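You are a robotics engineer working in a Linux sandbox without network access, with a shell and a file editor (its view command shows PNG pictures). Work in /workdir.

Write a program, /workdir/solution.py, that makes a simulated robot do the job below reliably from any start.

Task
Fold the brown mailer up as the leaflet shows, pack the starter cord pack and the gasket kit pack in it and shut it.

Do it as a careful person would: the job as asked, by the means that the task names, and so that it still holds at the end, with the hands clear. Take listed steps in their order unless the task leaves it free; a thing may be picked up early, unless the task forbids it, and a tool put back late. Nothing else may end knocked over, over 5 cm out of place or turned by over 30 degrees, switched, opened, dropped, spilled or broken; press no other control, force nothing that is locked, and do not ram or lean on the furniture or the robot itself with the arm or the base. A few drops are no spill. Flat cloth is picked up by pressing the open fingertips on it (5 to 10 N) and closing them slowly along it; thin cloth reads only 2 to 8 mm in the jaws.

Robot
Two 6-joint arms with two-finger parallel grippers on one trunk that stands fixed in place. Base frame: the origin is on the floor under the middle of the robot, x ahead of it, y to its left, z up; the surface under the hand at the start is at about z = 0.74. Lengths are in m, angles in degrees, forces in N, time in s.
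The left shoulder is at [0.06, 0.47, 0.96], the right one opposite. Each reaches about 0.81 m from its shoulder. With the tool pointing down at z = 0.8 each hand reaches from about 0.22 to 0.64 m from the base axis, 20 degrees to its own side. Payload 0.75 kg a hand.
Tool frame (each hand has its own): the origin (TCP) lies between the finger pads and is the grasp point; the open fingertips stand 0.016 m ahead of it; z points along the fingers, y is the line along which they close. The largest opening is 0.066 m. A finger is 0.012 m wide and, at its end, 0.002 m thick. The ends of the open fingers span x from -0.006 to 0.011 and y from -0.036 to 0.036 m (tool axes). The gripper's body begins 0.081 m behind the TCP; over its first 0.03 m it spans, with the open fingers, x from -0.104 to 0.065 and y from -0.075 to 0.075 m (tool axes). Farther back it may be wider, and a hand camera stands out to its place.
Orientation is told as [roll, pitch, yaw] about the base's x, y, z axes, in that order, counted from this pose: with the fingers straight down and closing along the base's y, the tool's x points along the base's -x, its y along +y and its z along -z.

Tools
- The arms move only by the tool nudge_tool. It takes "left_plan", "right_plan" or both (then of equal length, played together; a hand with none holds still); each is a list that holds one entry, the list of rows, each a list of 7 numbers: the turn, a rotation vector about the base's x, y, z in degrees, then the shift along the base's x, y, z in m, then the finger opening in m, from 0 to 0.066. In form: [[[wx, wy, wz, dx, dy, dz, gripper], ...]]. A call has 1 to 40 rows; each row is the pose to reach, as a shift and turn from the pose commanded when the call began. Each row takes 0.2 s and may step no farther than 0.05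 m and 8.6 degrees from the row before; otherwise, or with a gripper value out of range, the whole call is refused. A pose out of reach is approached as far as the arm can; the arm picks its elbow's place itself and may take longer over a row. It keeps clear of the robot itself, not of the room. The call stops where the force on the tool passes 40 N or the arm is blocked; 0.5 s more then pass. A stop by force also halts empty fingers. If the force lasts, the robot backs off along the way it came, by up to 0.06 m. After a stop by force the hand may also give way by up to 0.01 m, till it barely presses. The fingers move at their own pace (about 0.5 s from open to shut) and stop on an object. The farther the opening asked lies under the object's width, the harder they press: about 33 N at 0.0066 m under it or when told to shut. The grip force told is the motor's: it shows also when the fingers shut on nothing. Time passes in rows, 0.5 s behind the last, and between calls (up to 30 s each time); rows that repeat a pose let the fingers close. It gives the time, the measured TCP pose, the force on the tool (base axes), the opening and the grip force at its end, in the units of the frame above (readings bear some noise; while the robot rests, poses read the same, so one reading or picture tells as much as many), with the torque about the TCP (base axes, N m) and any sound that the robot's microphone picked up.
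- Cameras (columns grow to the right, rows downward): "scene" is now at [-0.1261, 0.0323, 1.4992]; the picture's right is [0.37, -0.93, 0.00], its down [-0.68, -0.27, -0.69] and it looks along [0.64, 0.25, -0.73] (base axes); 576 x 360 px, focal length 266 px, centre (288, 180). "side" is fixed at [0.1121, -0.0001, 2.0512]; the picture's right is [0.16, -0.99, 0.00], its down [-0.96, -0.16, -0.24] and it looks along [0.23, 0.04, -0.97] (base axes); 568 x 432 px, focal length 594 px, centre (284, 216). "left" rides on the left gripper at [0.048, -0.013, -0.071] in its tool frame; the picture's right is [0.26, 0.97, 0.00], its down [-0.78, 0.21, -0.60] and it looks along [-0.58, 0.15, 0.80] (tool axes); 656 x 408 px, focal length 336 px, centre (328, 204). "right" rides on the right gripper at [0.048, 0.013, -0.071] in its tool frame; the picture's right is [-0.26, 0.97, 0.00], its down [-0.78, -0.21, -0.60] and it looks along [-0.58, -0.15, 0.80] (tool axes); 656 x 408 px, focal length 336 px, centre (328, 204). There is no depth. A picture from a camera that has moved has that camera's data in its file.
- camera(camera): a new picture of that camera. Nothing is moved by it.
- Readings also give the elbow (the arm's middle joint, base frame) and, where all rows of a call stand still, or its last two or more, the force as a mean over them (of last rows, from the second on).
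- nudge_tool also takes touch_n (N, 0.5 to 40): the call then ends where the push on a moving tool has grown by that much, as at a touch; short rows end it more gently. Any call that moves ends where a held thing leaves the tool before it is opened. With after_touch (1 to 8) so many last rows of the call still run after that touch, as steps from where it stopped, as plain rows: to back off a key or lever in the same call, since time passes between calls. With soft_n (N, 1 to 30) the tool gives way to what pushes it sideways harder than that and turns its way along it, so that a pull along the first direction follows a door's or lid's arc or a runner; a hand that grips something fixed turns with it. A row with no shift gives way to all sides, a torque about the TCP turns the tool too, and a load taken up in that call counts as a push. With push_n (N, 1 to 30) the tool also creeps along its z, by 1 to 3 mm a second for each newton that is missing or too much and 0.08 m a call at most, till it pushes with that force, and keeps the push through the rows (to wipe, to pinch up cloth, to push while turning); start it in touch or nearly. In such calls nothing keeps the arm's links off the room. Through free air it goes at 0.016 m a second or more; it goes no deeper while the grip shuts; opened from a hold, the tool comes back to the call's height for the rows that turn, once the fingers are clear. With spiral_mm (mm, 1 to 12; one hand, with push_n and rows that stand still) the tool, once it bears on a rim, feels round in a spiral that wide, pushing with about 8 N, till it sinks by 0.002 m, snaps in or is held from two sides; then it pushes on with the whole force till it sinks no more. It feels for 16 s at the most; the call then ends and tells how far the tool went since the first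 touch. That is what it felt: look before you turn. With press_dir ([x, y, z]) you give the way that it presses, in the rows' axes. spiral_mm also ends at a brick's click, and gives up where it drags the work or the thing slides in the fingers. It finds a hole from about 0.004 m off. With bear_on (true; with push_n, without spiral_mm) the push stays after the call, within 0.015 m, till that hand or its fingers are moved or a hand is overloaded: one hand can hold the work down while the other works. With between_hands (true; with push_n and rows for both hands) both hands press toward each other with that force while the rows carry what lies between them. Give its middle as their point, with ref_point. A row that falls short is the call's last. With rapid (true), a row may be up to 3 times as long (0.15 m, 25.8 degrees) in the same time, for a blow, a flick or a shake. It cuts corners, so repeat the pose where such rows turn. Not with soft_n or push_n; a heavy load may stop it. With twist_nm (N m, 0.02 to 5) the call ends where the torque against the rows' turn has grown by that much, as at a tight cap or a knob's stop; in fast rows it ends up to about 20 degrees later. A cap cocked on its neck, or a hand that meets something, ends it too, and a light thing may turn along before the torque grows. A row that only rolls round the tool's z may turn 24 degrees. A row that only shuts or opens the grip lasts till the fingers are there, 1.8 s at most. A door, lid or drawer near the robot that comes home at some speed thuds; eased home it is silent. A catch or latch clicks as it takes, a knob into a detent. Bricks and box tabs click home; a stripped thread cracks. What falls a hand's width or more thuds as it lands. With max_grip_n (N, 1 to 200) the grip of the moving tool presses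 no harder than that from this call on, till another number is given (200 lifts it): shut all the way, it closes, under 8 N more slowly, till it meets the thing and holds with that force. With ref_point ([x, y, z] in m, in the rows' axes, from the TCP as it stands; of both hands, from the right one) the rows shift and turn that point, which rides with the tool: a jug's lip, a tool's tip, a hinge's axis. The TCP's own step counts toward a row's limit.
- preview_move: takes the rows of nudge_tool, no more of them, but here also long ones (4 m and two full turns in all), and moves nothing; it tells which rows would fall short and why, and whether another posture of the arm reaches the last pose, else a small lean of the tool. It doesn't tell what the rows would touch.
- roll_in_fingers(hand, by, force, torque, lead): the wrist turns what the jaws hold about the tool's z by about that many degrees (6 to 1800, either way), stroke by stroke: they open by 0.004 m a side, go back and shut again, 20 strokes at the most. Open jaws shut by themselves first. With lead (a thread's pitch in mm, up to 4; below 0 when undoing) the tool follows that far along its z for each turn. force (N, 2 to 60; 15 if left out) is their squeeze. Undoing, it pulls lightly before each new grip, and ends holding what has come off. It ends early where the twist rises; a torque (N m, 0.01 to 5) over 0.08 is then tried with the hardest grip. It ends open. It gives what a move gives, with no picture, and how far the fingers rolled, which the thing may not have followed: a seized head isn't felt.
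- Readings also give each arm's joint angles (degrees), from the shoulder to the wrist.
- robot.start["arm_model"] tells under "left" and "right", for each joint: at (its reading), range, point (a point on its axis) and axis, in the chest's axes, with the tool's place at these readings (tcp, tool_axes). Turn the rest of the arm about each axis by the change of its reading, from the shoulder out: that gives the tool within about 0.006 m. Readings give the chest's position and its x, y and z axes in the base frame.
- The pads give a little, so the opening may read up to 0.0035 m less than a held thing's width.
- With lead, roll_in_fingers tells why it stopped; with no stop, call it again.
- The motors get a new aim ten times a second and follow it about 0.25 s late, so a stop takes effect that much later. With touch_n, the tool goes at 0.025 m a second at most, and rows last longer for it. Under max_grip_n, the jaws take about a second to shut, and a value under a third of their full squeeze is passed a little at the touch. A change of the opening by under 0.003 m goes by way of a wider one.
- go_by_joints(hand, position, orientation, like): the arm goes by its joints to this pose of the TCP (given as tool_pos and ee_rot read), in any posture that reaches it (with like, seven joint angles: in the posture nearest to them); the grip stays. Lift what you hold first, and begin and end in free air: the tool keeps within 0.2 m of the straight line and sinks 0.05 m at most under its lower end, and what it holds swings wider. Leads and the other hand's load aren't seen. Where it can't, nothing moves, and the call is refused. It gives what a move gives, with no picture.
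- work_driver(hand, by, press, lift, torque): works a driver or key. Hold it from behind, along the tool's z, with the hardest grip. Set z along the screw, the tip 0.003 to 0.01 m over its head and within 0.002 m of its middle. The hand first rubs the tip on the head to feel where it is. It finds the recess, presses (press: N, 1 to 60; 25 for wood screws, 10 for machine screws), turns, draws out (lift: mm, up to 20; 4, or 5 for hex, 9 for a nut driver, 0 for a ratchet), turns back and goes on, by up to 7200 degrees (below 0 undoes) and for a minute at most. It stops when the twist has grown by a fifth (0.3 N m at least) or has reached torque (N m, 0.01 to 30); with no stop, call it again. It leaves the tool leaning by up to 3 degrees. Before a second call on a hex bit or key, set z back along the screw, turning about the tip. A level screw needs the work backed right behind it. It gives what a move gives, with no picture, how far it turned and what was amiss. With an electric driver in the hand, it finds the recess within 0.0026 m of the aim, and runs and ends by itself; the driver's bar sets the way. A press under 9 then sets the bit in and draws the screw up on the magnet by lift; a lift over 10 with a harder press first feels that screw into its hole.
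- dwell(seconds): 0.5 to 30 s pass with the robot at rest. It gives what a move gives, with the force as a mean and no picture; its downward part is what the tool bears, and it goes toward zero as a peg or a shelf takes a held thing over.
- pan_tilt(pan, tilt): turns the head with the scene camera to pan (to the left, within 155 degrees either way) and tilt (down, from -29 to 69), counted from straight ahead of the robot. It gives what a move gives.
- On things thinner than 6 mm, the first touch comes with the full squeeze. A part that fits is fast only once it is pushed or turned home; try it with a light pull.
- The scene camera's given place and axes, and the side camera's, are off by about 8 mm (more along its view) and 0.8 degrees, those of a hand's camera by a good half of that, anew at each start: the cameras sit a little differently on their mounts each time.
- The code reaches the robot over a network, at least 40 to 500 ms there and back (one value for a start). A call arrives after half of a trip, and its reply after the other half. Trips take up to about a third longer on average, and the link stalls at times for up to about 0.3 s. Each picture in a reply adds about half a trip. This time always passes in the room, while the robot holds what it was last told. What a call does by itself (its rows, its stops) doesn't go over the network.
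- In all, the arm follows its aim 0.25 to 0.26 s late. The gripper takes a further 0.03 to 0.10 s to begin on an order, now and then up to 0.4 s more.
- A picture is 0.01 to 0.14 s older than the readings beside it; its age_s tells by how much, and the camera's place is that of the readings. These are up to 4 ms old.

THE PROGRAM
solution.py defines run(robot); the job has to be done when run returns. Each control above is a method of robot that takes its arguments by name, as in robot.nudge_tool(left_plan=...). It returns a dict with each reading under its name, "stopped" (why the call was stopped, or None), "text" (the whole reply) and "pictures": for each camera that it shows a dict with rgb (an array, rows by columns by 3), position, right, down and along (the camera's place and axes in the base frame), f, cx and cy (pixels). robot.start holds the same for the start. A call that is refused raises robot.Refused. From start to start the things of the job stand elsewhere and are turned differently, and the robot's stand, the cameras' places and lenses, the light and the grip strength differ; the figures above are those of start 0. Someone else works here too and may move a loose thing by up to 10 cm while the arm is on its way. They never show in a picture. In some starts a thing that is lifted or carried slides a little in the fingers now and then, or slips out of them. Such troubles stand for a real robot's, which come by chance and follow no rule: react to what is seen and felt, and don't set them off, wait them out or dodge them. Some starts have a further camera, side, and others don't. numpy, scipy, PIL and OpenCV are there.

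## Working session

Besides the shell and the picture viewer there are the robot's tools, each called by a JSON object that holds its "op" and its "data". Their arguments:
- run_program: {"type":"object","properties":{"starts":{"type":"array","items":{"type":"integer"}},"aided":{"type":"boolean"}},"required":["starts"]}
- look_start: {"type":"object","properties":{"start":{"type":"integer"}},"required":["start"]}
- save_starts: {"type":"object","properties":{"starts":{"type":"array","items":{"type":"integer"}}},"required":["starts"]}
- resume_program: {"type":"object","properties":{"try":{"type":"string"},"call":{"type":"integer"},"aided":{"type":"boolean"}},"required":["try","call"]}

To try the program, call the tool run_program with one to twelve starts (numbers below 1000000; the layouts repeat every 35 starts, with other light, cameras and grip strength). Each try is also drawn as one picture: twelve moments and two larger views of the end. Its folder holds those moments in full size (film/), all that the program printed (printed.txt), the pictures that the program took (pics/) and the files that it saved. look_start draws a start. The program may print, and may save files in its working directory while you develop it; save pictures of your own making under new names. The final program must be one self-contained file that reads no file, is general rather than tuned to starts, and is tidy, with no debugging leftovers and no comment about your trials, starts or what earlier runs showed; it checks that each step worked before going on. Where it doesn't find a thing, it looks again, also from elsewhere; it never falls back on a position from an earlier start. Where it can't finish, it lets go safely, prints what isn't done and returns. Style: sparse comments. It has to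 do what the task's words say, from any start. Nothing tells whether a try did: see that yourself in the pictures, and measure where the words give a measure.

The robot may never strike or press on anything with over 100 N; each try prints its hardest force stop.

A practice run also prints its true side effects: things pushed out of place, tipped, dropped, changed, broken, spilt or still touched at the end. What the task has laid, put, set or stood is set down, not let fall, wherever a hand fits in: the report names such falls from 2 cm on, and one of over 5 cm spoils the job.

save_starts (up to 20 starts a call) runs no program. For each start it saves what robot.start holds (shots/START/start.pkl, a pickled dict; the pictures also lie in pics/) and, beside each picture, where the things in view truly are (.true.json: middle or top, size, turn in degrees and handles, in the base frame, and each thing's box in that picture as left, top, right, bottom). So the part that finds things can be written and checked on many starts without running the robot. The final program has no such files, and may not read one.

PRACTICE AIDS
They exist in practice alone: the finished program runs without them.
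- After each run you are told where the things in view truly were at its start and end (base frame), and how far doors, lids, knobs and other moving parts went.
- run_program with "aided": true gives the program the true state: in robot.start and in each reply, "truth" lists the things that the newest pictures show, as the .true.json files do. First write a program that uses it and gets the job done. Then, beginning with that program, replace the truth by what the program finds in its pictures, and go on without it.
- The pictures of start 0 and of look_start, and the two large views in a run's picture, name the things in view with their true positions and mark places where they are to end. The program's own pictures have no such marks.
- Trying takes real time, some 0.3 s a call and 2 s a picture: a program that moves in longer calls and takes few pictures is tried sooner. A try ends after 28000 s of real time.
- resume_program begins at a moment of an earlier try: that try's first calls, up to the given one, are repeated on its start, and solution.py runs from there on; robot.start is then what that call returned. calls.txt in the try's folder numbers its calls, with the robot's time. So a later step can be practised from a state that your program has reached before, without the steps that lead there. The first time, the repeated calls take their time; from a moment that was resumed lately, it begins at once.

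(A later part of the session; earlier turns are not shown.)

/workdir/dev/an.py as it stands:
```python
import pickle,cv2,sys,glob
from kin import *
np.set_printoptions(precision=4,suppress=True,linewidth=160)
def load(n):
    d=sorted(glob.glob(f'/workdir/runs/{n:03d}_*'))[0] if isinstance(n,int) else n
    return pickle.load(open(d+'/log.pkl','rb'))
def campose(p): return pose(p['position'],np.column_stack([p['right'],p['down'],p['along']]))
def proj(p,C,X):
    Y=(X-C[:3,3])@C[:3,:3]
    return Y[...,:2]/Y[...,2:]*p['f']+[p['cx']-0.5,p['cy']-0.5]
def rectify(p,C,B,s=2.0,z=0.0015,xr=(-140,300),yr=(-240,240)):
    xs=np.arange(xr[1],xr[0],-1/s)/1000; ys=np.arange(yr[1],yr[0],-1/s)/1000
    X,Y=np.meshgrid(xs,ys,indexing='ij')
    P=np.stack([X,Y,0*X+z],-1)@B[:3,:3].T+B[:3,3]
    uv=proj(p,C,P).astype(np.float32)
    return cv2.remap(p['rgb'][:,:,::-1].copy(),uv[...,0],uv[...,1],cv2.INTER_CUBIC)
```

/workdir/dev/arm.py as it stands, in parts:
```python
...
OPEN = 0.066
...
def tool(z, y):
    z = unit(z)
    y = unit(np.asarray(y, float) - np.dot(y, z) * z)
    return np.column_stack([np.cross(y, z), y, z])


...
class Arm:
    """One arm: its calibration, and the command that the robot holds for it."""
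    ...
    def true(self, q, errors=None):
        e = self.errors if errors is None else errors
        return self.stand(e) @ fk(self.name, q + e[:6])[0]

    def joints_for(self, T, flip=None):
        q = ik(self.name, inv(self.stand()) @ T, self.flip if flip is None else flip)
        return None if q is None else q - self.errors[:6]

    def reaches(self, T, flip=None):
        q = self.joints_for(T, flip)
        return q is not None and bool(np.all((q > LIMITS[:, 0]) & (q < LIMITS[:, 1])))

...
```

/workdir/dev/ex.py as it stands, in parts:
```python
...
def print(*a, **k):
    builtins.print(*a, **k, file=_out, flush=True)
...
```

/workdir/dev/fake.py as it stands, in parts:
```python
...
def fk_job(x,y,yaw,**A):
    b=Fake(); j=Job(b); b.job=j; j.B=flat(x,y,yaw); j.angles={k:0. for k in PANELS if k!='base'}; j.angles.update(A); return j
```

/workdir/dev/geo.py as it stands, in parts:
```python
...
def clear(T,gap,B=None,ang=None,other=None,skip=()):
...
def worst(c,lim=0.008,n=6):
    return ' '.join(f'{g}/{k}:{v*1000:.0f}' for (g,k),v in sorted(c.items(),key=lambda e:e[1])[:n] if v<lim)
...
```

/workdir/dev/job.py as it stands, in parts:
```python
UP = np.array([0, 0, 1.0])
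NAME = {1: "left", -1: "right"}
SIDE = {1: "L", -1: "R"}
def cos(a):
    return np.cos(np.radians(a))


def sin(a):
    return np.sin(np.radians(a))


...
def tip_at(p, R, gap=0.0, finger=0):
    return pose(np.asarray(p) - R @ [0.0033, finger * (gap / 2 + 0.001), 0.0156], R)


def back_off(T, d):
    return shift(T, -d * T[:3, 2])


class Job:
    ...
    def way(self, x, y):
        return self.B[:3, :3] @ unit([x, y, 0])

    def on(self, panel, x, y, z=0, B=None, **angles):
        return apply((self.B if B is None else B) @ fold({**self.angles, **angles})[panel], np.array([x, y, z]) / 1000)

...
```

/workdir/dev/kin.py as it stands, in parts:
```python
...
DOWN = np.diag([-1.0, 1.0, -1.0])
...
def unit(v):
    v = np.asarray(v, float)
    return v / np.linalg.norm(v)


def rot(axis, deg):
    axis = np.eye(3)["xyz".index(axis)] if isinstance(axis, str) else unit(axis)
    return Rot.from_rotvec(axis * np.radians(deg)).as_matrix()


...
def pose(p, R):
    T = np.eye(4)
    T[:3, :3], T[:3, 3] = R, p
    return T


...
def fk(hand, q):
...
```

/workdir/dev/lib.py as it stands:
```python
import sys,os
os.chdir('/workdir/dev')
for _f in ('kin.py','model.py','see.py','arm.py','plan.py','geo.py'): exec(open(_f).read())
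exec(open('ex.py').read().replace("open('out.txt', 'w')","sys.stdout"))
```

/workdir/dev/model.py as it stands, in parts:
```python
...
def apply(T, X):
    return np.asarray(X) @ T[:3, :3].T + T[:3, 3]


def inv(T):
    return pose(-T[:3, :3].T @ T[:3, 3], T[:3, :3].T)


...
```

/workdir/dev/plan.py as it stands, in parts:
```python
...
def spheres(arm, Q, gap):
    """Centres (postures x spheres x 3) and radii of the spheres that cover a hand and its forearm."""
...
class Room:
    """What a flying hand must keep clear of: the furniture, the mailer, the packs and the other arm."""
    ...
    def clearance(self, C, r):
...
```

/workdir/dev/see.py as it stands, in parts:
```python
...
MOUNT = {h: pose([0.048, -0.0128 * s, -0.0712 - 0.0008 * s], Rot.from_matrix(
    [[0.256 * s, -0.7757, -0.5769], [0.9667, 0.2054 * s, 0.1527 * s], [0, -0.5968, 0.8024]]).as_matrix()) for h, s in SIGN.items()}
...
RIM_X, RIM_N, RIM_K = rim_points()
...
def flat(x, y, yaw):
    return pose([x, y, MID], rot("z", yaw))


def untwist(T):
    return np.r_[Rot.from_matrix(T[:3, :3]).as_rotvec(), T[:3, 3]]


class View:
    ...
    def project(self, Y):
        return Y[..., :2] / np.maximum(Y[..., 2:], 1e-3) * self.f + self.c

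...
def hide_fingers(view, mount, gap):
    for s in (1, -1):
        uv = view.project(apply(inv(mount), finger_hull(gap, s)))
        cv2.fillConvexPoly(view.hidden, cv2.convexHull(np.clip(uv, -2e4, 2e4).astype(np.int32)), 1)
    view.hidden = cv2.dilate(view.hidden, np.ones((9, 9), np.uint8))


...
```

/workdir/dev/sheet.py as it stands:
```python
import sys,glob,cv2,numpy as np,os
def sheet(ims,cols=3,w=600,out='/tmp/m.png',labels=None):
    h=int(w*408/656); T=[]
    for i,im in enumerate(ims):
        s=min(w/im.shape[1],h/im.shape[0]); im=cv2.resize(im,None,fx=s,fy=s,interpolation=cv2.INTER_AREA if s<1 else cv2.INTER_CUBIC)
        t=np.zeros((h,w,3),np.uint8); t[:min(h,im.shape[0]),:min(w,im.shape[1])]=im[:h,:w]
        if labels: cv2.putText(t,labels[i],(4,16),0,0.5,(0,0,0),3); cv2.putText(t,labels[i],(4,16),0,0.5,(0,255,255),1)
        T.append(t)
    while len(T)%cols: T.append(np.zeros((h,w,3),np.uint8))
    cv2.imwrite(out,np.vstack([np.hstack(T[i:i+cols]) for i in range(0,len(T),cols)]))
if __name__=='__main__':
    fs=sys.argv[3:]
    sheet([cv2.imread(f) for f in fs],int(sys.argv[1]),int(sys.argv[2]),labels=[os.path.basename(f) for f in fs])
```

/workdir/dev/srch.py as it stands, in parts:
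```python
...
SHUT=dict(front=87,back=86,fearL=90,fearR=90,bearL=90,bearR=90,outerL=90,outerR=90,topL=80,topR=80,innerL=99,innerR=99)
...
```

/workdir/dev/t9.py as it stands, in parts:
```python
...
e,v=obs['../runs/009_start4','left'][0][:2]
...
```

View /tmp/m.png

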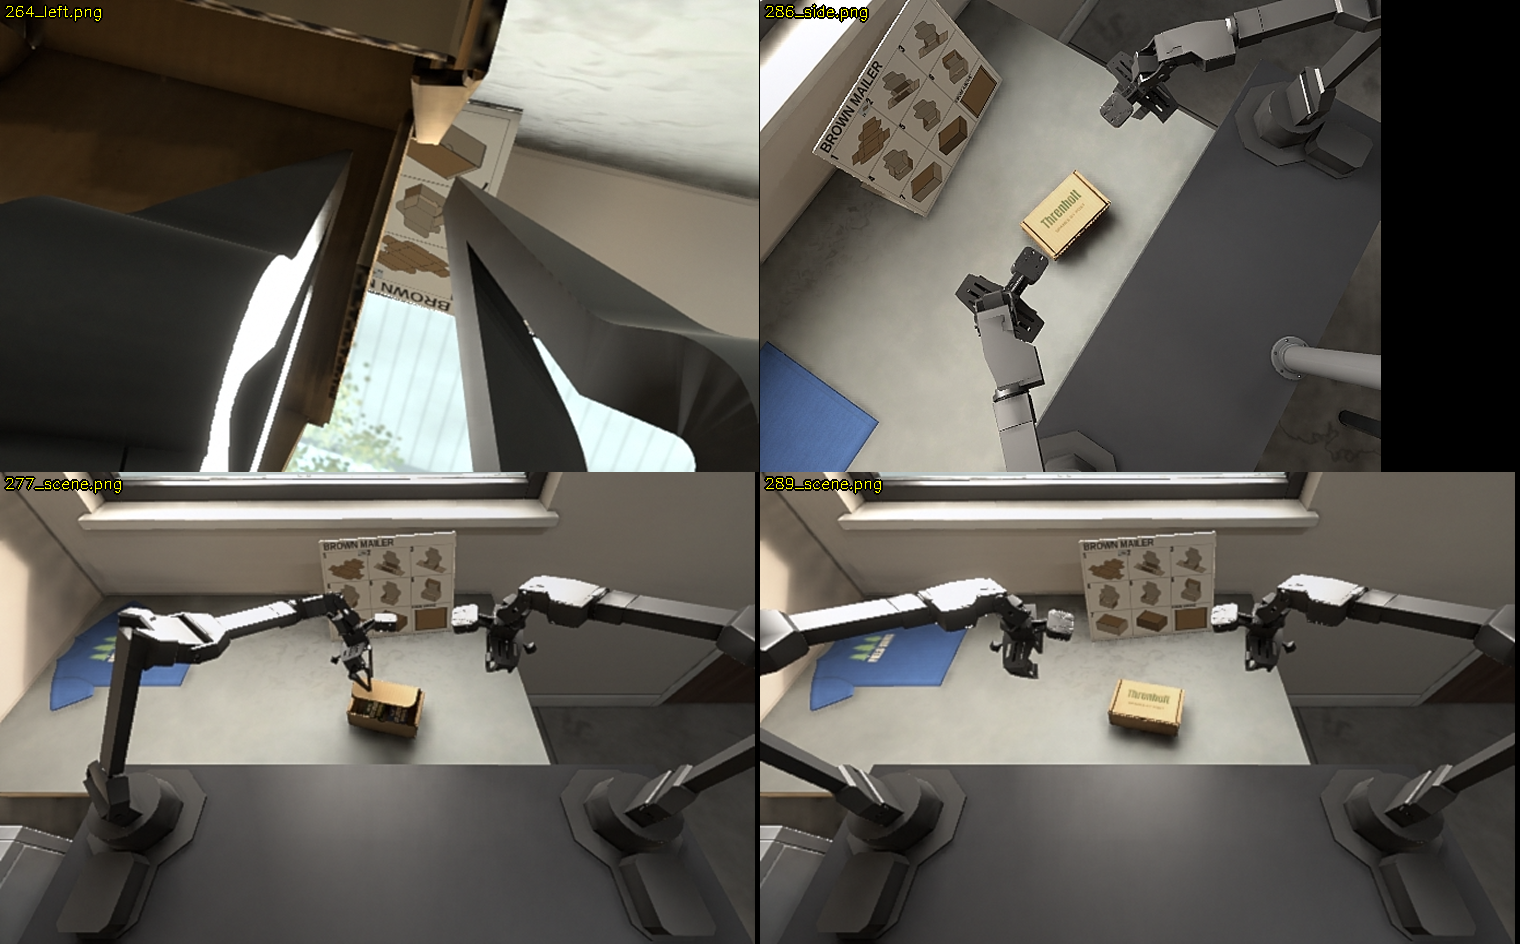

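```bash
cd /workdir/dev; cat > t38.py <<'EOF'
from srch import *
j=fk_job(.389,.007,-1,**dict(SHUT,back=90,lid=39,tuck=62,wingL=87,wingR=87))
def T(s,lid,wing,yaw,tilt=65):
    gap=0.002+0.02*np.tan(np.radians(max(wing-yaw,0)))
    p = j.on("wing" + SIDE[s], 178, 118 * s, -2.2, lid=lid, back=86, **{"wing" + SIDE[s]: wing})
    d = j.way(sin(yaw), -s * cos(yaw))
    R = tool(d * sin(tilt) - UP * cos(tilt), np.cross(UP, d))
    return tip_at(p, R, gap, s)
for yaw,tilt in ((87,65),(78,65),(87,72),(87,78)):
  print(yaw,tilt)
  for d in (0,.02,.05):
    print(d,worst(clear(back_off(T(-1,44,87,yaw,tilt),d),.026,j.B,j.angles),.02,7))
EOF
python3 t38.py
```

```text
87 65
0 f+/tuck:-1 body/tuck:7 f+/wingR:11 f-/wingR:12 f-/topR:16 f-/outerR:17 f-/innerR:18
0.02 f+/tuck:-1 f+/wingR:11 f-/wingR:12
0.05 f+/tuck:8 f+/wingR:19
78 65
0 f+/tuck:-1 f+/wingR:9 f-/wingR:10 body/tuck:13 f-/topR:16 f-/outerR:17 f-/innerR:18
0.02 f+/tuck:2 f+/wingR:8 f-/wingR:13
0.05 f+/tuck:13 f+/wingR:18
87 72
0 f+/tuck:1 body/tuck:11 f+/wingR:11 f-/wingR:12 f-/topR:16 f-/outerR:17 f+/front:17
0.02 f+/tuck:7 f+/wingR:11 f-/wingR:12
0.05 f+/tuck:17 f+/wingR:18 f-/wingR:19
87 78
0 wrist/plate:7 f+/tuck:9 f+/wingR:11 f+/front:11 f-/wingR:12 f-/front:14 f-/topR:14
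0.02 wrist/plate:7 f+/wingR:11 f-/wingR:12 f+/tuck:15 f-/front:17 f+/front:17 f-/topR:18
0.05 wrist/plate:7 f+/wingR:17 f-/wingR:18
```

```bash
cd /workdir/dev; cat > t39.py <<'EOF'
from lib import *
import glob,json,os
import pickle
S=sorted(int(os.path.basename(p)) for p in glob.glob('/workdir/shots/*'))
print(S)
def truth(n):
    out={}
    for f in glob.glob(f'/workdir/shots/{n}/pics/*.true.json'):
        for t in json.load(open(f))['things']: out[t['name']]=t
    return out
if __name__=='__main__':
  for n in S:
    t=truth(n); g=lambda k:(t[k]['centre'][:2],t[k]['yaw']) if k in t else None
    m=g('brown mailer'); s=pickle.load(open(f'/workdir/shots/{n}/start.pkl','rb'))
    print(n,m and (m[0],(m[1]+90+180)%360-180),g('starter cord pack'),g('gasket kit pack'),list(s['pictures']),round(s['pictures']['scene']['f']),np.round(s['pictures']['scene']['position'],2))
EOF
python3 t39.py; python3 sheet.py 5 400 $(for i in $(seq 0 19); do echo /workdir/shots/$i/pics/000_scene.png; done)
```

```text
[0, 1, 2, 3, 4, 5, 6, 7, 8, 9, 10, 11, 12, 13, 14, 15, 16, 17, 18, 19, 20, 21, 22, 23, 24, 25, 26, 27, 28, 29, 30, 31, 32, 33, 34]
0 ([0.335, -0.009], -2.0) ([0.386, 0.281], 69.0) ([0.473, -0.213], 4.0) ['scene', 'right', 'left', 'side'] 266 [-0.13  0.03  1.5 ]
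1 ([0.288, -0.07], -15.0) ([0.418, 0.347], -73.0) ([0.406, -0.336], -106.0) ['scene', 'right', 'left', 'side'] 222 [-0.13 -0.02  1.49]
2 ([0.338, 0.032], -1.0) ([0.521, 0.374], -152.0) ([0.534, -0.236], 174.0) ['scene', 'right', 'left', 'side'] 239 [-0.12  0.02  1.49]
3 ([0.321, 0.088], 20.0) ([0.416, 0.424], 105.0) ([0.343, -0.353], -139.0) ['scene', 'right', 'left', 'side'] 277 [-0.13  0.01  1.49]
4 ([0.304, -0.021], 2.0) ([0.364, 0.355], -8.0) ([0.498, -0.245], 27.0) ['scene', 'right', 'left', 'side'] 239 [-0.13  0.    1.49]
5 ([0.342, 0.07], -28.0) ([0.516, 0.373], -113.0) ([0.533, -0.25], 72.0) ['scene', 'right', 'left', 'side'] 235 [-0.12 -0.01  1.49]
6 ([0.307, -0.008], 18.0) ([0.44, 0.313], 151.0) ([0.507, -0.186], -82.0) ['scene', 'right', 'left', 'side'] 234 [-0.14 -0.02  1.48]
7 ([0.306, 0.092], -38.0) ([0.517, 0.406], 175.0) ([0.45, -0.306], 166.0) ['scene', 'right', 'left', 'side'] 249 [-0.13  0.02  1.48]
8 ([0.357, 0.003], 39.0) ([0.529, 0.333], -154.0) ([0.384, -0.287], -1.0) ['scene', 'right', 'left', 'side'] 284 [-0.14 -0.01  1.48]
9 ([0.301, 0.116], -33.0) ([0.53, 0.222], 136.0) ([0.335, -0.16], 153.0) ['scene', 'right', 'left', 'side'] 245 [-0.13  0.04  1.5 ]
10 ([0.358, 0.099], 1.0) ([0.381, 0.411], 150.0) ([0.405, -0.231], -14.0) ['scene', 'right', 'left', 'side'] 286 [-0.14  0.01  1.48]
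11 ([0.375, 0.126], -39.0) ([0.436, 0.475], 180.0) ([0.459, -0.276], -50.0) ['scene', 'right', 'left', 'side'] 216 [-0.12  0.01  1.51]
12 ([0.304, 0.128], 30.0) ([0.411, 0.549], 107.0) ([0.516, -0.208], 25.0) ['scene', 'right', 'left', 'side'] 232 [-0.12  0.02  1.5 ]
13 ([0.344, 0.027], -32.0) ([0.446, 0.343], 95.0) ([0.531, -0.332], 105.0) ['scene', 'right', 'left', 'side'] 288 [-0.12  0.02  1.5 ]
14 ([0.347, 0.136], 31.0) ([0.473, 0.421], 56.0) ([0.374, -0.292], 172.0) ['scene', 'right', 'left', 'side'] 229 [-0.12  0.02  1.49]
15 ([0.295, 0.172], -12.0) ([0.457, 0.436], -151.0) ([0.466, -0.096], 81.0) ['scene', 'right', 'left', 'side'] 270 [-0.14  0.02  1.48]
16 ([0.29, 0.015], 22.0) ([0.433, 0.294], 45.0) ([0.417, -0.266], -83.0) ['scene', 'right', 'left', 'side'] 248 [-0.13  0.01  1.48]
17 ([0.292, -0.048], 3.0) ([0.353, 0.34], 175.0) ([0.443, -0.237], -179.0) ['scene', 'right', 'left', 'side'] 297 [-0.14  0.01  1.48]
18 ([0.258, -0.01], 26.0) ([0.411, 0.305], 67.0) ([0.482, -0.265], 4.0) ['scene', 'right', 'left', 'side'] 217 [-0.15 -0.01  1.47]
19 ([0.349, -0.063], -9.0) ([0.568, 0.306], -143.0) ([0.432, -0.317], 100.0) ['scene', 'right', 'left', 'side'] 235 [-0.13  0.    1.49]
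20 ([0.335, 0.236], -22.0) ([0.507, 0.418], -91.0) ([0.328, -0.175], 166.0) ['scene', 'right', 'left', 'side'] 294 [-0.13  0.01  1.49]
21 ([0.323, -0.021], -1.0) ([0.474, 0.273], 131.0) ([0.506, -0.216], -143.0) ['scene', 'right', 'left', 'side'] 290 [-0.13 -0.01  1.49]
22 ([0.376, -0.048], -20.0) ([0.449, 0.302], 96.0) ([0.574, -0.337], 15.0) ['scene', 'right', 'left', 'side'] 266 [-0.13 -0.    1.48]
23 ([0.366, 0.088], -20.0) ([0.311, 0.389], -178.0) ([0.499, -0.178], 3.0) ['scene', 'right', 'left', 'side'] 215 [-0.12  0.01  1.5 ]
24 ([0.352, 0.043], -5.0) ([0.503, 0.28], -27.0) ([0.512, -0.238], 101.0) ['scene', 'right', 'left', 'side'] 258 [-0.13 -0.01  1.48]
25 ([0.363, 0.096], -22.0) ([0.363, 0.385], 155.0) ([0.511, -0.202], -5.0) ['scene', 'right', 'left', 'side'] 266 [-0.13 -0.    1.49]
26 ([0.355, 0.065], 33.0) ([0.414, 0.405], -93.0) ([0.484, -0.224], 150.0) ['scene', 'right', 'left', 'side'] 216 [-0.12  0.01  1.5 ]
27 ([0.273, -0.027], 14.0) ([0.458, 0.382], -180.0) ([0.496, -0.176], -139.0) ['scene', 'right', 'left', 'side'] 272 [-0.13  0.01  1.49]
28 ([0.333, 0.07], 0.0) ([0.493, 0.505], -25.0) ([0.544, -0.234], 119.0) ['scene', 'right', 'left', 'side'] 244 [-0.12  0.01  1.5 ]
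29 ([0.279, 0.045], -14.0) ([0.445, 0.342], 156.0) ([0.416, -0.168], 0.0) ['scene', 'right', 'left', 'side'] 242 [-0.14  0.02  1.48]
30 ([0.35, -0.065], 10.0) ([0.507, 0.343], -143.0) ([0.516, -0.256], 74.0) ['scene', 'right', 'left', 'side'] 244 [-0.12 -0.01  1.5 ]
31 ([0.253, 0.016], 17.0) ([0.307, 0.353], -42.0) ([0.477, -0.286], 38.0) ['scene', 'right', 'left', 'side'] 244 [-0.13 -0.    1.48]
32 ([0.381, -0.068], -17.0) ([0.585, 0.338], -153.0) ([0.435, -0.305], 108.0) ['scene', 'right', 'left', 'side'] 284 [-0.12  0.    1.5 ]
33 ([0.333, 0.052], 11.0) ([0.436, 0.429], 34.0) ([0.45, -0.214], -136.0) ['scene', 'right', 'left', 'side'] 299 [-0.13 -0.    1.49]
34 ([0.282, 0.045], -23.0) ([0.517, 0.321], -3.0) ([0.509, -0.209], 61.0) ['scene', 'right', 'left', 'side'] 285 [-0.14  0.    1.48]
```

View /tmp/m.png

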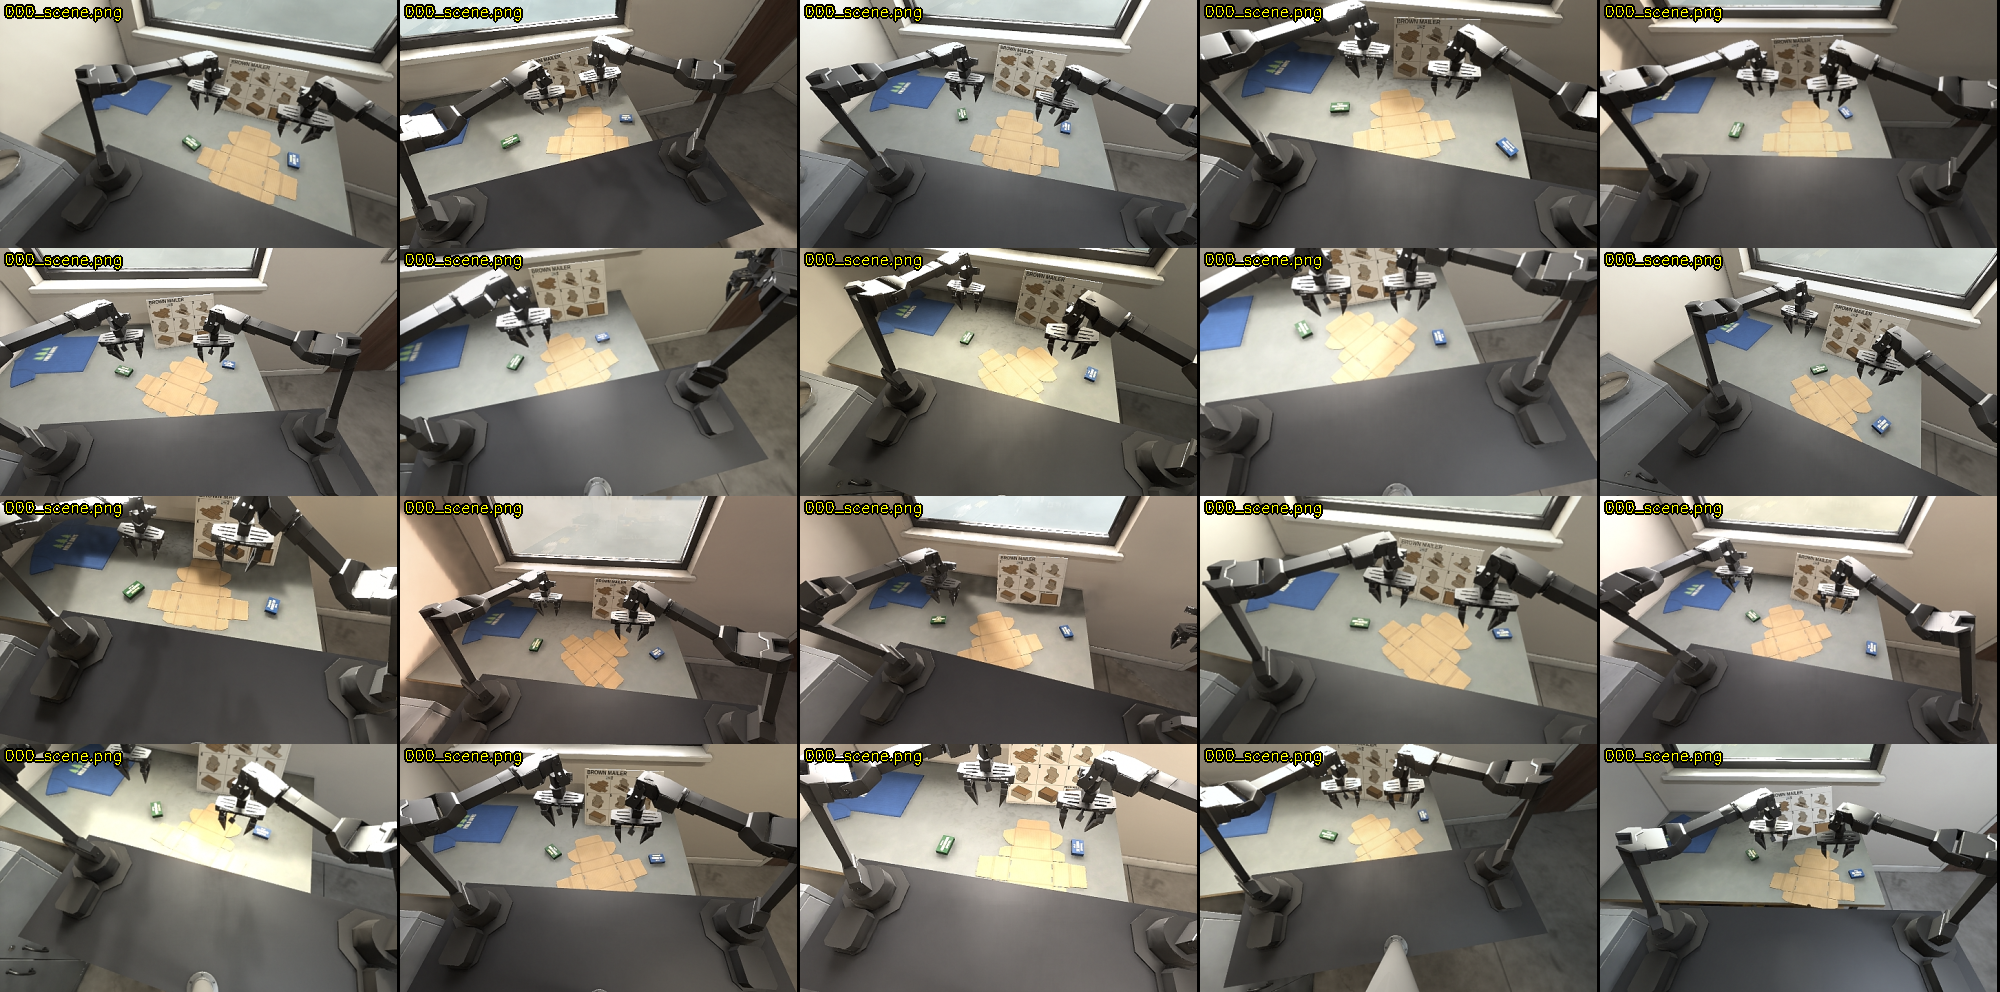

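```bash
cd /workdir/dev; grep -l "calibrate(" t*.py e*.py; cat e8.py; cat $(grep -l "calibrate(" t*.py | tail -1); python3 - <<'EOF'
import pickle,numpy as np
np.set_printoptions(precision=3,suppress=True,linewidth=160)
for n in (4,2):
    c,blank,b0=pickle.load(open(f'/workdir/dev/cal_{n}.pkl','rb'))
    for h in c: print(n,h,c[h][0])
    print(blank,b0)
s=pickle.load(open('/workdir/shots/4/start.pkl','rb'))
print({k:(v['rgb'].shape,v['f']) for k,v in s['pictures'].items()})
for n in range(0,35,3):
    s=pickle.load(open(f'/workdir/shots/{n}/start.pkl','rb')); print(n,s['left_joint angles'],s['right_joint angles'],[round(v['f']) for v in s['pictures'].values()])
EOF
```

```text
t10.py
def drag(b,B,goal):
    f0=xyyaw(B)
    def T(h,f,z,force=0):
        s=SIGN[h]; R=lean([0.5,-s],18,0 if s>0 else 180)
        return b.arms[h].pressing(at_tip(apply(flat(*f),mm(10,75*s,z-1.5)),R),np.array([0,0,-force]))
    both=lambda L:{h:[T(h,*x) for x in L] for h in HANDS}
    b.move(**both([(f0,60)]),by_joints=True,step=0.045,grip={h:0 for h in HANDS})
    b.move(**both([(f0,15)])); b.move(**both([(f0,3),(f0,3,7)]),step=0.005); st(b,'left','pressed')
    b.move(**both([(f0+(goal-f0)*t,3,7) for t in np.linspace(0,1,7)[1:]]),step=0.01,turn=5); st(b,'left','dragged'); st(b,'right','dragged')
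    b.move(**both([(goal,3),(goal,60)]))
def handle(B,th,ear,swing=35,depth=10,along=100):
    F=B@fold({'back':th,'bearL':ear})['bearL']
    return F@pose(mm(along,141.5-depth,0),tool([-sn(swing),-cs(swing),0],[0,0,1]))
def go(b,robot):
    loadcal(b,4); B=b.mem['B']
    L,Rr=b.arms['left'],b.arms['right']
    b.head(0,55); b.look('side')
    for h in HANDS: b.jump(h,park(h))
    drag(b,B,np.array([0.32,0,25.]))
    B=b.mem['B']=truthB(b); print(xyyaw(B))
    P=lambda x,y,z: apply(B,mm(x,y,z-1.5))
    Rh=lean([0.4,1],15,180)
    b.move(left=shift(handle(B,0,46),[0.02,0.03,0.07]),right=at_tip(P(0,-30,50),Rh),grip={'right':0,'left':OPEN},by_joints=True,step=0.045)
    T=at_tip(P(0,-30,3),Rh)
    b.move(right=shift(T,[0,0,.012])); b.move(right=[T,Rr.pressing(T,[0,0,-13])],step=0.005); st(b,'right','hold')
    R=handle(B,0,46)[:3,:3]
    T=lambda y,z,f=(0,0,0),x=88: L.pressing(at_tip(P(x,y,z),R,OPEN,-1),B[:3,:3]@np.array(f))
    b.move(left=T(153,10)); st(b,'left','above',finger=-1)
    b.move(left=[T(153,2),T(153,2,(0,0,-5)),T(145,2,(0,-3,-5)),T(145,2,(0,-10,-5))],step=0.004); st(b,'left','pushed',finger=-1)
    b.move(left=[T(93+52*cs(a),2+52*sn(a),(0,-7,1)) for a in (5,10,15)],step=0.003); st(b,'left',f'arc',finger=-1)
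    b.move(left=[T(155,14),T(155,2),T(155,2,(0,0,-3)),T(140,2,(0,-2,-3)),T(128,3)],step=0.006); st(b,'left','under',finger=-1)
    H=handle(B,0,46)
    b.move(left=[shift(H,H[:3,1]*0.031)],step=0.008); st(b,'left','raised',finger=-1)
    b.move(left=[H],grip={'left':[0]},step=0.006,hold=3); st(b,'left','gripped'); print(b.gap('left'),b.r['left_grasp_force'])
    b.look('left'); b.look('right')
    if b.gap('left')<0.001: return
    b.move(right=[at_tip(P(0,-30,3),Rh),at_tip(P(0,-30,50),Rh),park('right')],step=0.04)
    b.look('side')
    f0=xyyaw(B); f1=np.array([0.37,0,-10])
    def at(th):
        t=np.clip((th-20)/130,0,1); return flat(*(f0+(f1-f0)*t))
    ear=lambda th: np.interp(th,[0,30,60,90,120,150,172],[46,38,22,0,-22,-35,-44])
    for t0,t1 in ((0,30),(30,60),(60,90),(90,120),(120,150),(150,172)):
        b.move(left=[handle(at(th),th,ear(th)) for th in np.linspace(t0,t1,7)[1:]],step=0.01,turn=6); st(b,'left',f'wall{t1}'); print('   want',xyyaw(at(t1)).round(3),L.q.round())
    b.look('side')
    b.move(left=[handle(at(172),th,ear(th)) for th in np.linspace(172,92,12)[1:]],step=0.01,turn=6); st(b,'left',f'back')
    H=handle(at(172),92,0)
    b.move(left=H,grip={'left':0.03},hold=2); st(b,'left',f'open')
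    b.move(left=shift(H,-0.06*H[:3,2])); st(b,'left',f'off')
    b.look('left'); b.look('side')
from an import *
for f in ('model.py','see.py','arm.py'): exec(open(f).read())
import time
O=pickle.load(open('/tmp/obs.pkl','rb'))
for d in ['../runs/009_start4','../runs/009_start2']:
    arms={h:Arm(h) for h in HANDS}; S={}
    for h in HANDS:
        arms[h].mount=O[d,h][0][1]; B=O[d,h][0][2]; S[h]=[]
        for e,m,B,b in O[d,h]:
            if b[2]<0.6: continue
            v=View(e['pictures'][h]); hide_fingers(v,m,0.066); M,info,sh,g=fit_flat(v,b[0],(4,3))
            S[h].append((h,ik(h,pose(e[h+'_tool_pos'],from_rpy(e[h+'_ee_rot']))),M,info))
    b0=np.r_[B[:2,3],np.degrees(np.arctan2(B[1,0],B[0,0]))]
    for n in (22,4,6):
        for a in arms.values(): a.errors=np.zeros(12)
        t=time.time(); bl,ms=calibrate(arms,S['left'][:n]+S['right'][:n],b0); t=time.time()-t
        print(d,n,'blank',(bl-b0).round(4),'miss',np.percentile(ms,[50,90,100]).round(1),'t',round(t,2))
        for h in HANDS:
            er=np.array([(inv(flat(*bl))@arms[h].true(q))[:3,3]-(inv(M)@inv(arms[h].mount))[:3,3] for _,q,M,_ in S[h]])*1000
            print('   ',h,arms[h].errors[:6].round(1),np.degrees(arms[h].errors[6:9]).round(1),(arms[h].errors[9:]*1000).round(1),'tip err med',np.median(abs(er),0).round(1),'max',abs(er).max(0).round(1))
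        if n==22: pickle.dump(({h:(a.errors,a.mount) for h,a in arms.items()},bl,b0),open(f'cal_{d[-1]}.pkl','wb'))
    # sag model
    L=[e for e in load(d) if 'cam' not in e]
    for h in HANDS:
        r=[]
        for a,e in zip(L,L[1:]):
            if np.allclose(a['cmd'][h],e['cmd'][h]): continue
            q=ik(h,pose(e[h+'_tool_pos'],from_rpy(e[h+'_ee_rot']))); qc=ik(h,e['cmd'][h]); q0=ik(h,pose(a[h+'_tool_pos'],from_rpy(a[h+'_ee_rot'])))
            x=q-qc-sag(q)+STICK*np.sign(q-q0); x[abs(q-q0)<0.6]=np.nan; r.append(x)
        print(h,np.nanmedian(r,0).round(2),np.nanstd(r,0).round(2))
4 left [ 1.776  0.192  0.043 -3.907 -1.691  1.88   0.005 -0.005 -0.    -0.    -0.005  0.   ]
4 right [ 0.27   0.36   0.72  -2.725  0.373 -4.471 -0.006 -0.014  0.     0.     0.005 -0.   ]
[ 0.305 -0.023  1.828] [ 0.304 -0.021  2.361]
2 left [-1.032 -0.018  0.139  1.457  0.361 -2.809 -0.002 -0.002  0.    -0.     0.003 -0.001]
2 right [-2.611 -0.538  0.382 10.055 -2.281 -1.851  0.008  0.001 -0.001  0.    -0.003 -0.   ]
[ 0.341  0.038 -0.741] [ 0.338  0.032 -1.329]
{'scene': ((360, 576, 3), 238.7), 'right': ((408, 656, 3), 336.2), 'left': ((408, 656, 3), 336.2), 'side': ((432, 568, 3), 381.5)}
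0 [41.3, 10.3, 0.0, 83.1, 0.0, 87.3, 41.3] [52.2, 18.5, 0.0, 68.8, 0.1, 93.5, 52.1] [266, 336, 336, 594]
3 [40.0, 5.2, 0.0, 86.9, 0.1, 88.6, 40.0] [55.3, 33.4, 0.0, 50.3, 0.0, 97.1, 55.2] [277, 336, 336, 512]
6 [60.0, 12.4, 0.0, 73.1, 0.0, 95.3, 59.9] [-39.7, 2.4, 0.0, 88.7, -0.1, 91.0, -39.7] [234, 336, 336, 543]
9 [23.0, 9.7, 0.0, 80.6, -0.1, 90.3, 22.9] [56.0, 36.6, 0.0, 46.8, 0.0, 97.5, 55.9] [245, 336, 336, 492]
12 [21.6, -15.5, 0.0, 111.8, -0.1, 84.2, 21.5] [-21.3, 6.4, 0.0, 107.0, 0.0, 68.8, -21.3] [232, 336, 336, 526]
15 [6.0, -3.4, 0.0, 108.5, -0.1, 75.7, 5.9] [65.8, 46.3, 0.0, 39.9, 0.0, 94.8, 65.7] [270, 336, 336, 416]
18 [45.3, 26.1, 0.0, 70.6, -0.1, 84.1, 45.2] [52.5, 20.0, 0.0, 75.9, 0.1, 84.9, 52.4] [217, 336, 336, 466]
21 [59.7, 9.5, 0.0, 76.2, 0.0, 95.0, 59.6] [38.6, 14.3, 0.0, 85.3, 0.0, 81.1, 38.5] [290, 336, 336, 433]
24 [41.2, 9.7, 0.0, 79.9, 0.0, 91.0, 41.0] [52.7, 20.7, 0.0, 74.7, 0.0, 85.4, 52.6] [258, 336, 336, 594]
27 [37.6, 11.4, 0.0, 84.4, 0.0, 84.8, 37.6] [59.9, 11.8, 0.0, 73.8, 0.0, 95.2, 59.9] [272, 336, 336, 438]
30 [53.1, 22.8, 0.0, 65.5, 0.1, 92.6, 53.0] [41.5, 12.4, 0.0, 90.0, 0.2, 78.2, 41.4] [244, 336, 336, 300]
33 [41.0, 8.9, 0.0, 82.2, 0.0, 89.5, 40.9] [53.5, 24.5, 0.0, 62.9, 0.0, 93.3, 53.5] [299, 336, 336, 488]
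```

```bash
cd /workdir/dev; cat t9.py; cat e7.py; python3 - <<'EOF'
import pickle,numpy as np,cv2
L=pickle.load(open('/workdir/runs/009_start2/log.pkl','rb'))
P=[e['pictures'][e['cam']]['rgb'] for e in L if e.get('cam') in('left','right')]
print(len(P))
for i,p in enumerate(P[:12]): cv2.imwrite(f'/tmp/c{i:02d}.png',np.asarray(p)[...,::-1])
EOF
python3 sheet.py 4 420 /tmp/c0*.png /tmp/c1[01].png
```

```text
from an import *
exec(open('model.py').read()); exec(open('see.py').read())
import time
obs={}
for d in ['../runs/009_start4','../runs/009_start2']:
    L=[e for e in load(d) if 'cam' in e]
    T={t['name'][13:]:t for t in L[1]['truth']}
    a=np.array(T['left inner wall']['centre'])-T['right inner wall']['centre']; B=flat(*T['']['centre'][:2],-np.degrees(np.arctan2(a[0],a[1])))
    for h in SIGN:
        E=[e for e in L if e['cam']==h]; V=[View(e['pictures'][h]) for e in E]
        t=time.time(); mount,q=find_mount(h,V[:3],0.066); print(d,h,q,(untwist(inv(MOUNT[h])@mount)*([57.3]*3+[1000]*3)).round(2),time.time()-t)
        for e,v in zip(E,V):
            hide_fingers(v,mount,0.066)
            best=max((fit_flat(v,inv(v.told@pose([0,0,0],rot('x',4*dx)@rot('y',4*dy)))@B,(30,20,12,6,4,3)) for dx in(-1,0,1) for dy in (-1,0,1)),key=lambda o:o[3])
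            obs.setdefault((d,h),[]).append((e,v,mount,B,best))
        print([round(o[4][2],2) for o in obs[d,h]])
pickle.dump({k:[(e,m,B,b) for e,v,m,B,b in o] for k,o in obs.items()},open('/tmp/obs.pkl','wb'))
# template residuals
acc=[[] for _ in RIM_X]
for k,o in obs.items():
    for e,v,m,B,(M,info,share,good) in o:
        if share<0.6: continue
        Y=apply(M,RIM_X); seen=np.where((Y[:,2]>0.03)&v.clear(v.project(Y)))[0]
        found,n,hh=v.edges(v.tan,Y[seen],np.cross([0,0,1],RIM_N)[seen]@M[:3,:3].T,4)
        Mi=inv(M); ry=v.rays(found)@Mi[:3,:3].T; P=Mi[:3,3]+ry*((0.0015-Mi[2,3])/ry[:,2])[:,None]
        for i,p,g,z in zip(seen,P,hh,Y[seen,2]):
            if g>20 and z<0.3: acc[i].append((p-RIM_X[i])@RIM_N[i])
G={}
for i,a in enumerate(acc):
    if len(a)>3 and RIM_X[i,1]>-1: G.setdefault((RIM_K[i].rstrip('LR'),tuple((RIM_N[i,:2]*[1,np.sign(RIM_X[i,1])]).round(2)+0.0)),[]).append((RIM_X[i,0]*1000,abs(RIM_X[i,1])*1000,np.median(a)*1000))
for k,g in sorted(G.items()):
    g=np.array(g); ax=0 if abs(k[1][1])>abs(k[1][0]) else 1; g=g[g[:,ax].argsort()]
    print(k[0],np.array(k[1]),g[0,:2].round(),g[-1,:2].round(),[round(float(np.median(c[:,2])),1) for c in np.array_split(g,min(3,len(g)))])
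e,v=obs['../runs/009_start4','left'][0][:2]
im=e['pictures']['left']['rgb'][:,:,::-1].copy(); im[...,2][v.hidden>0]=200; cv2.imwrite('/tmp/m.png',im)
def go(b,robot):
    B=b.mem['B']=shift(b.mem['B'],[-0.002,-0.003,0])
    L,Rr=b.arms['left'],b.arms['right']
    P=lambda x,y,z: apply(B,mm(x,y,z-1.5))
    R=lean(B[:3,:3]@[0,-1,0],40)
    T=lambda y,z,f=(0,0,0): L.pressing(at_tip(P(88,y,z),R),np.array(f))
    c,s=lambda a:np.cos(np.radians(a)),lambda a:np.sin(np.radians(a))
    arc=lambda a,r=38,o=4: T(90+r*c(a)+o*s(a),1.5+r*s(a)-o*c(a))
    b.move(left=[L.aim,shift(L.aim,[0,0.07,0.01])]); b.move(left=L.aim,grip={'left':0},hold=3); b.move(left=T(150,20))
    for A in (150,165,178):
        b.move(left=[arc(a) for a in list(np.arange(30,A,8))+[A]],step=0.01); st(b,'left',f'fold{A}')
        if A==178:
            b.move(left=L.pressing(arc(A),[0,0,-8])); st(b,'left',f'press')
            b.look('left')
        b.move(left=[arc(a) for a in np.arange(A,29,-10)],step=0.01); st(b,'left',f'back')
    b.move(left=[T(130,70),T(70,70),T(70,35)])
    R=lean(B[:3,:3]@[0,-1,0],10)
    for A in (60,40,20,0):
        b.move(left=[arc(a,45,-3) for a in np.arange(120,A-1,-10)],step=0.01); st(b,'left',f'rev{A}')
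        b.move(left=[arc(a,45,-3) for a in np.arange(A,121,10)],step=0.01); st(b,'left',f'back')
44
```

View /tmp/m.png

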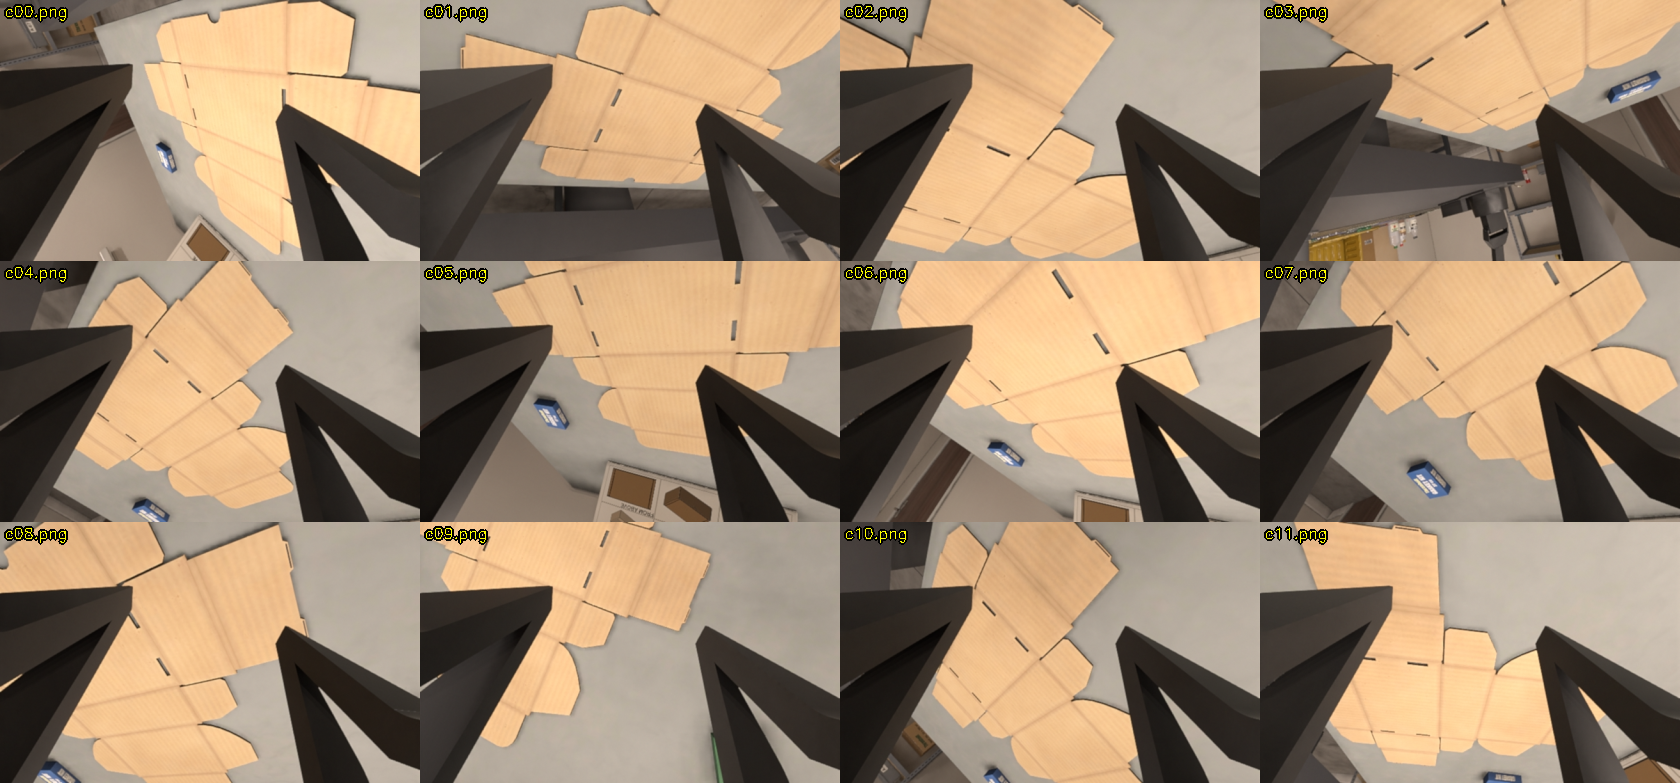

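```bash
cd /workdir/dev
cat > t40.py <<'EOF'
from fake import *
from t39 import truth
rng=np.random.default_rng(0)
lay=[]
for n in range(35):
    m=truth(n)['brown mailer']; lay.append((*m['centre'][:2],(m['yaw']+270)%360-180))
def sight(s,B,head,tilt,roll,dist):
    R=rot('z',-s*90)@rot('z',s*head)@rot('y',-tilt)@DOWN@rot('z',s*roll)
    M=MOUNT[NAME[s]]; ray=R@M[:3,:3]@unit([0,-0.25,1])
    target=apply(B,[0.05,0,0]); target[1]=s*max(s*target[1]+0.04,-0.1)
    return pose(target-dist*ray-R@M[:3,3],R)
v=View(dict(f=336,cx=328,cy=204,position=[0,0,0],right=[1,0,0],down=[0,1,0],along=[0,0,1],rgb=np.zeros((408,656,3))))
hide_fingers(v,MOUNT['left'],OPEN)
arm=Arm('left'); room=Room({},np.array([[0,-1,0,0.01]]))
def J(q,cam):
    T=arm.true(q)@cam; out=[]
    for i in range(12):
        e=np.zeros(12); e[i]=1e-4; out.append(untwist(inv(arm.true(q,e)@cam)@T)/1e-4)
    return np.array(out).T
def info(T,B):
    Y=apply(inv(T@MOUNT['left'])@B,RIM_X); ok=(Y[:,2]>.03)&v.clear(v.project(Y)); Y=Y[ok]
    al=np.cross([0,0,1],RIM_N[ok])@(inv(T@MOUNT['left'])@B)[:3,:3].T
    d=v.project(Y+1e-4*al)-v.project(Y); n=np.c_[-d[:,1],d[:,0]]/np.linalg.norm(d,axis=1)[:,None]
    g=np.column_stack([n,-(n*Y[:,:2]).sum(1)/Y[:,2]])*v.f/Y[:,2:]; Jm=np.hstack([np.cross(Y,g),g])
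    return Jm.T@Jm*.3,ok.sum()
C=[]
L=[lay[i] for i in (1,8,11,12,18,20,31,32,4)]; L=[(x,y*s,a*s) for x,y,a in L for s in (1,-1)]
for _ in range(2500):
    c=(5*round(rng.uniform(-70,110)/5),5*round(rng.uniform(0,75)/5),10*round(rng.uniform(-180,180)/10),rng.choice([.22,.26,.3])); flip=bool(rng.random()<.3)
    ok=0; bad=0
    for l in L:
        B=flat(*l); T=sight(1,B,*c); q=arm.joints_for(T,flip)
        good=q is not None and arm.reaches(T,flip) and abs(q[4])>20 and q[2]>35 and abs(q[3])<155 and abs(q[5])<160 and room.clearance(*spheres(arm,q,OPEN))[0]>.045 and info(T,B)[1]>150
        bad+=not good
        if bad>1: break
    if bad<=1: C.append((c,flip))
print(len(C),sum(f for c,f in C))
B=flat(.33,.03,0); slack=np.diag([0.0012]*3+[0.0004]*3)**2
I=[];Q=[]
for c,flip in C:
    T=sight(1,B,*c); q=arm.joints_for(T,flip); Q.append(q); j=J(q,MOUNT['left'])
    I.append(j.T@np.linalg.inv(np.linalg.inv(info(T,B)[0]+1e-3*np.eye(6))+slack)@j)
work=[[38,25,100,0,60,-150],[45,25,105,20,40,50],[40,20,110,60,40,-130],[19,35,100,-92,-58,48],[62,27,121,63,-42,-31],[38,35,115,160,65,-83],[55,30,70,30,60,-100],[10,30,100,0,50,10],[60,30,80,0,70,140]]
W=[J(np.array(q,float),np.eye(4))*np.array([.03]*3+[1]*3)[:,None] for q in work]; G=sum(w.T@w for w in W)/len(W)
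spread=np.r_[3,2,3,8,3,5,[0.006]*3,[0.005]*3]; H=np.diag(1/spread**2); pick=[]
for k in range(9):
    sc=[np.trace(G@np.linalg.inv(H+i))+1e9*(n in pick) for n,i in enumerate(I)]; n=int(np.argmin(sc)); pick.append(n); H=H+I[n]
    print(C[n],Q[n].round(),round(sc[n]**.5*1000,2))
for q in ([28,-12,88,0,104],[30,-10,100,0,75],[30,-15,105,0,70],[25,-20,110,0,75]):
    p=fk('left',np.r_[q,0])[0][:3,3]; c=np.array([-.13,0,1.49]); print(q,p.round(2),(c+(p-c)*(.74-1.49)/(p[2]-1.49)).round(2))
EOF
time python3 t40.py
```

```text
[0, 1, 2, 3, 4, 5, 6, 7, 8, 9, 10, 11, 12, 13, 14, 15, 16, 17, 18, 19, 20, 21, 22, 23, 24, 25, 26, 27, 28, 29, 30, 31, 32, 33, 34]
340 59
((-25, 20, -40, np.float64(0.22)), False) [ 37.  26.  96.  24.  56. -50.] 4.03
((75, 50, -160, np.float64(0.3)), True) [ 80.  10. 120. 112. -49.  92.] 1.2
((5, 70, 130, np.float64(0.3)), True) [   4.   34.  120.  -91.  -68. -102.] 0.75
((60, 15, -20, np.float64(0.3)), False) [ 65.  11. 103. -11.  54.  60.] 0.63
((-10, 70, -110, np.float64(0.3)), False) [  5.  31. 124.  77.  74. -44.] 0.54
((-30, 45, 0, np.float64(0.26)), True) [  17.   40.   88. -134.  -72.   54.] 0.49
((105, 30, 110, np.float64(0.3)), False) [ 74.  15. 102. -33.  66.  -6.] 0.45
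((40, 10, -50, np.float64(0.26)), False) [58. 20. 95. -2. 56. 58.] 0.42
((-10, 55, -10, np.float64(0.3)), False) [   6.   31.  118.   67.   62. -136.] 0.4
[28, -12, 88, 0, 104] [0.31 0.34 1.14] [0.82 0.71 0.74]
[30, -10, 100, 0, 75] [0.37 0.29 1.07] [0.77 0.52 0.74]
[30, -15, 105, 0, 70] [0.36 0.3  1.08] [0.76 0.54 0.74]
[25, -20, 110, 0, 75] [0.34 0.34 1.07] [0.7  0.61 0.74]
real	0m37.393s
user	0m30.368s
sys	0m0.495s
```

```bash
cd /workdir/dev; cat > t41.py <<'EOF'
from fake import *
from scipy.optimize import minimize
c=np.array([-.13,0,1.49])
def info(q):
    T=fk('left',q)[0]; C=inv(T@MOUNT['left']); p=T[:3,3]
    uv=[Y[:2]/Y[2]*336+[328,204] for Y in apply(C,[[.38,0,.78],[.26,0,.74],[.5,0,.74],[.38,.22,.74],[.38,-.22,.74],[.44,0,.97]])]
    return p,(c+(p-c)*(.74-1.49)/(p[2]-1.49)),np.array(uv)
def f(q):
    p,sh,uv=info(q); return np.sum((p-[.36,.29,1.05])**2)*1e6+np.sum((uv[0]-[320,150])**2)+((uv[1,1]-uv[2,1])/3)**2
q=minimize(f,[25,-12,105,15,55,-50]).x.round(); print(q,*[x.round(2) for x in info(q)[:2]],info(q)[2].round().tolist())
EOF
python3 t41.py
```

```text
[ -2.  -4. 125.  75.  82.  44.] [0.36 0.29 1.05] [0.71 0.49 0.74] [[321.0, 151.0], [401.0, 170.0], [243.0, 170.0], [316.0, 315.0], [325.0, 84.0], [252.0, 10.0]]
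```

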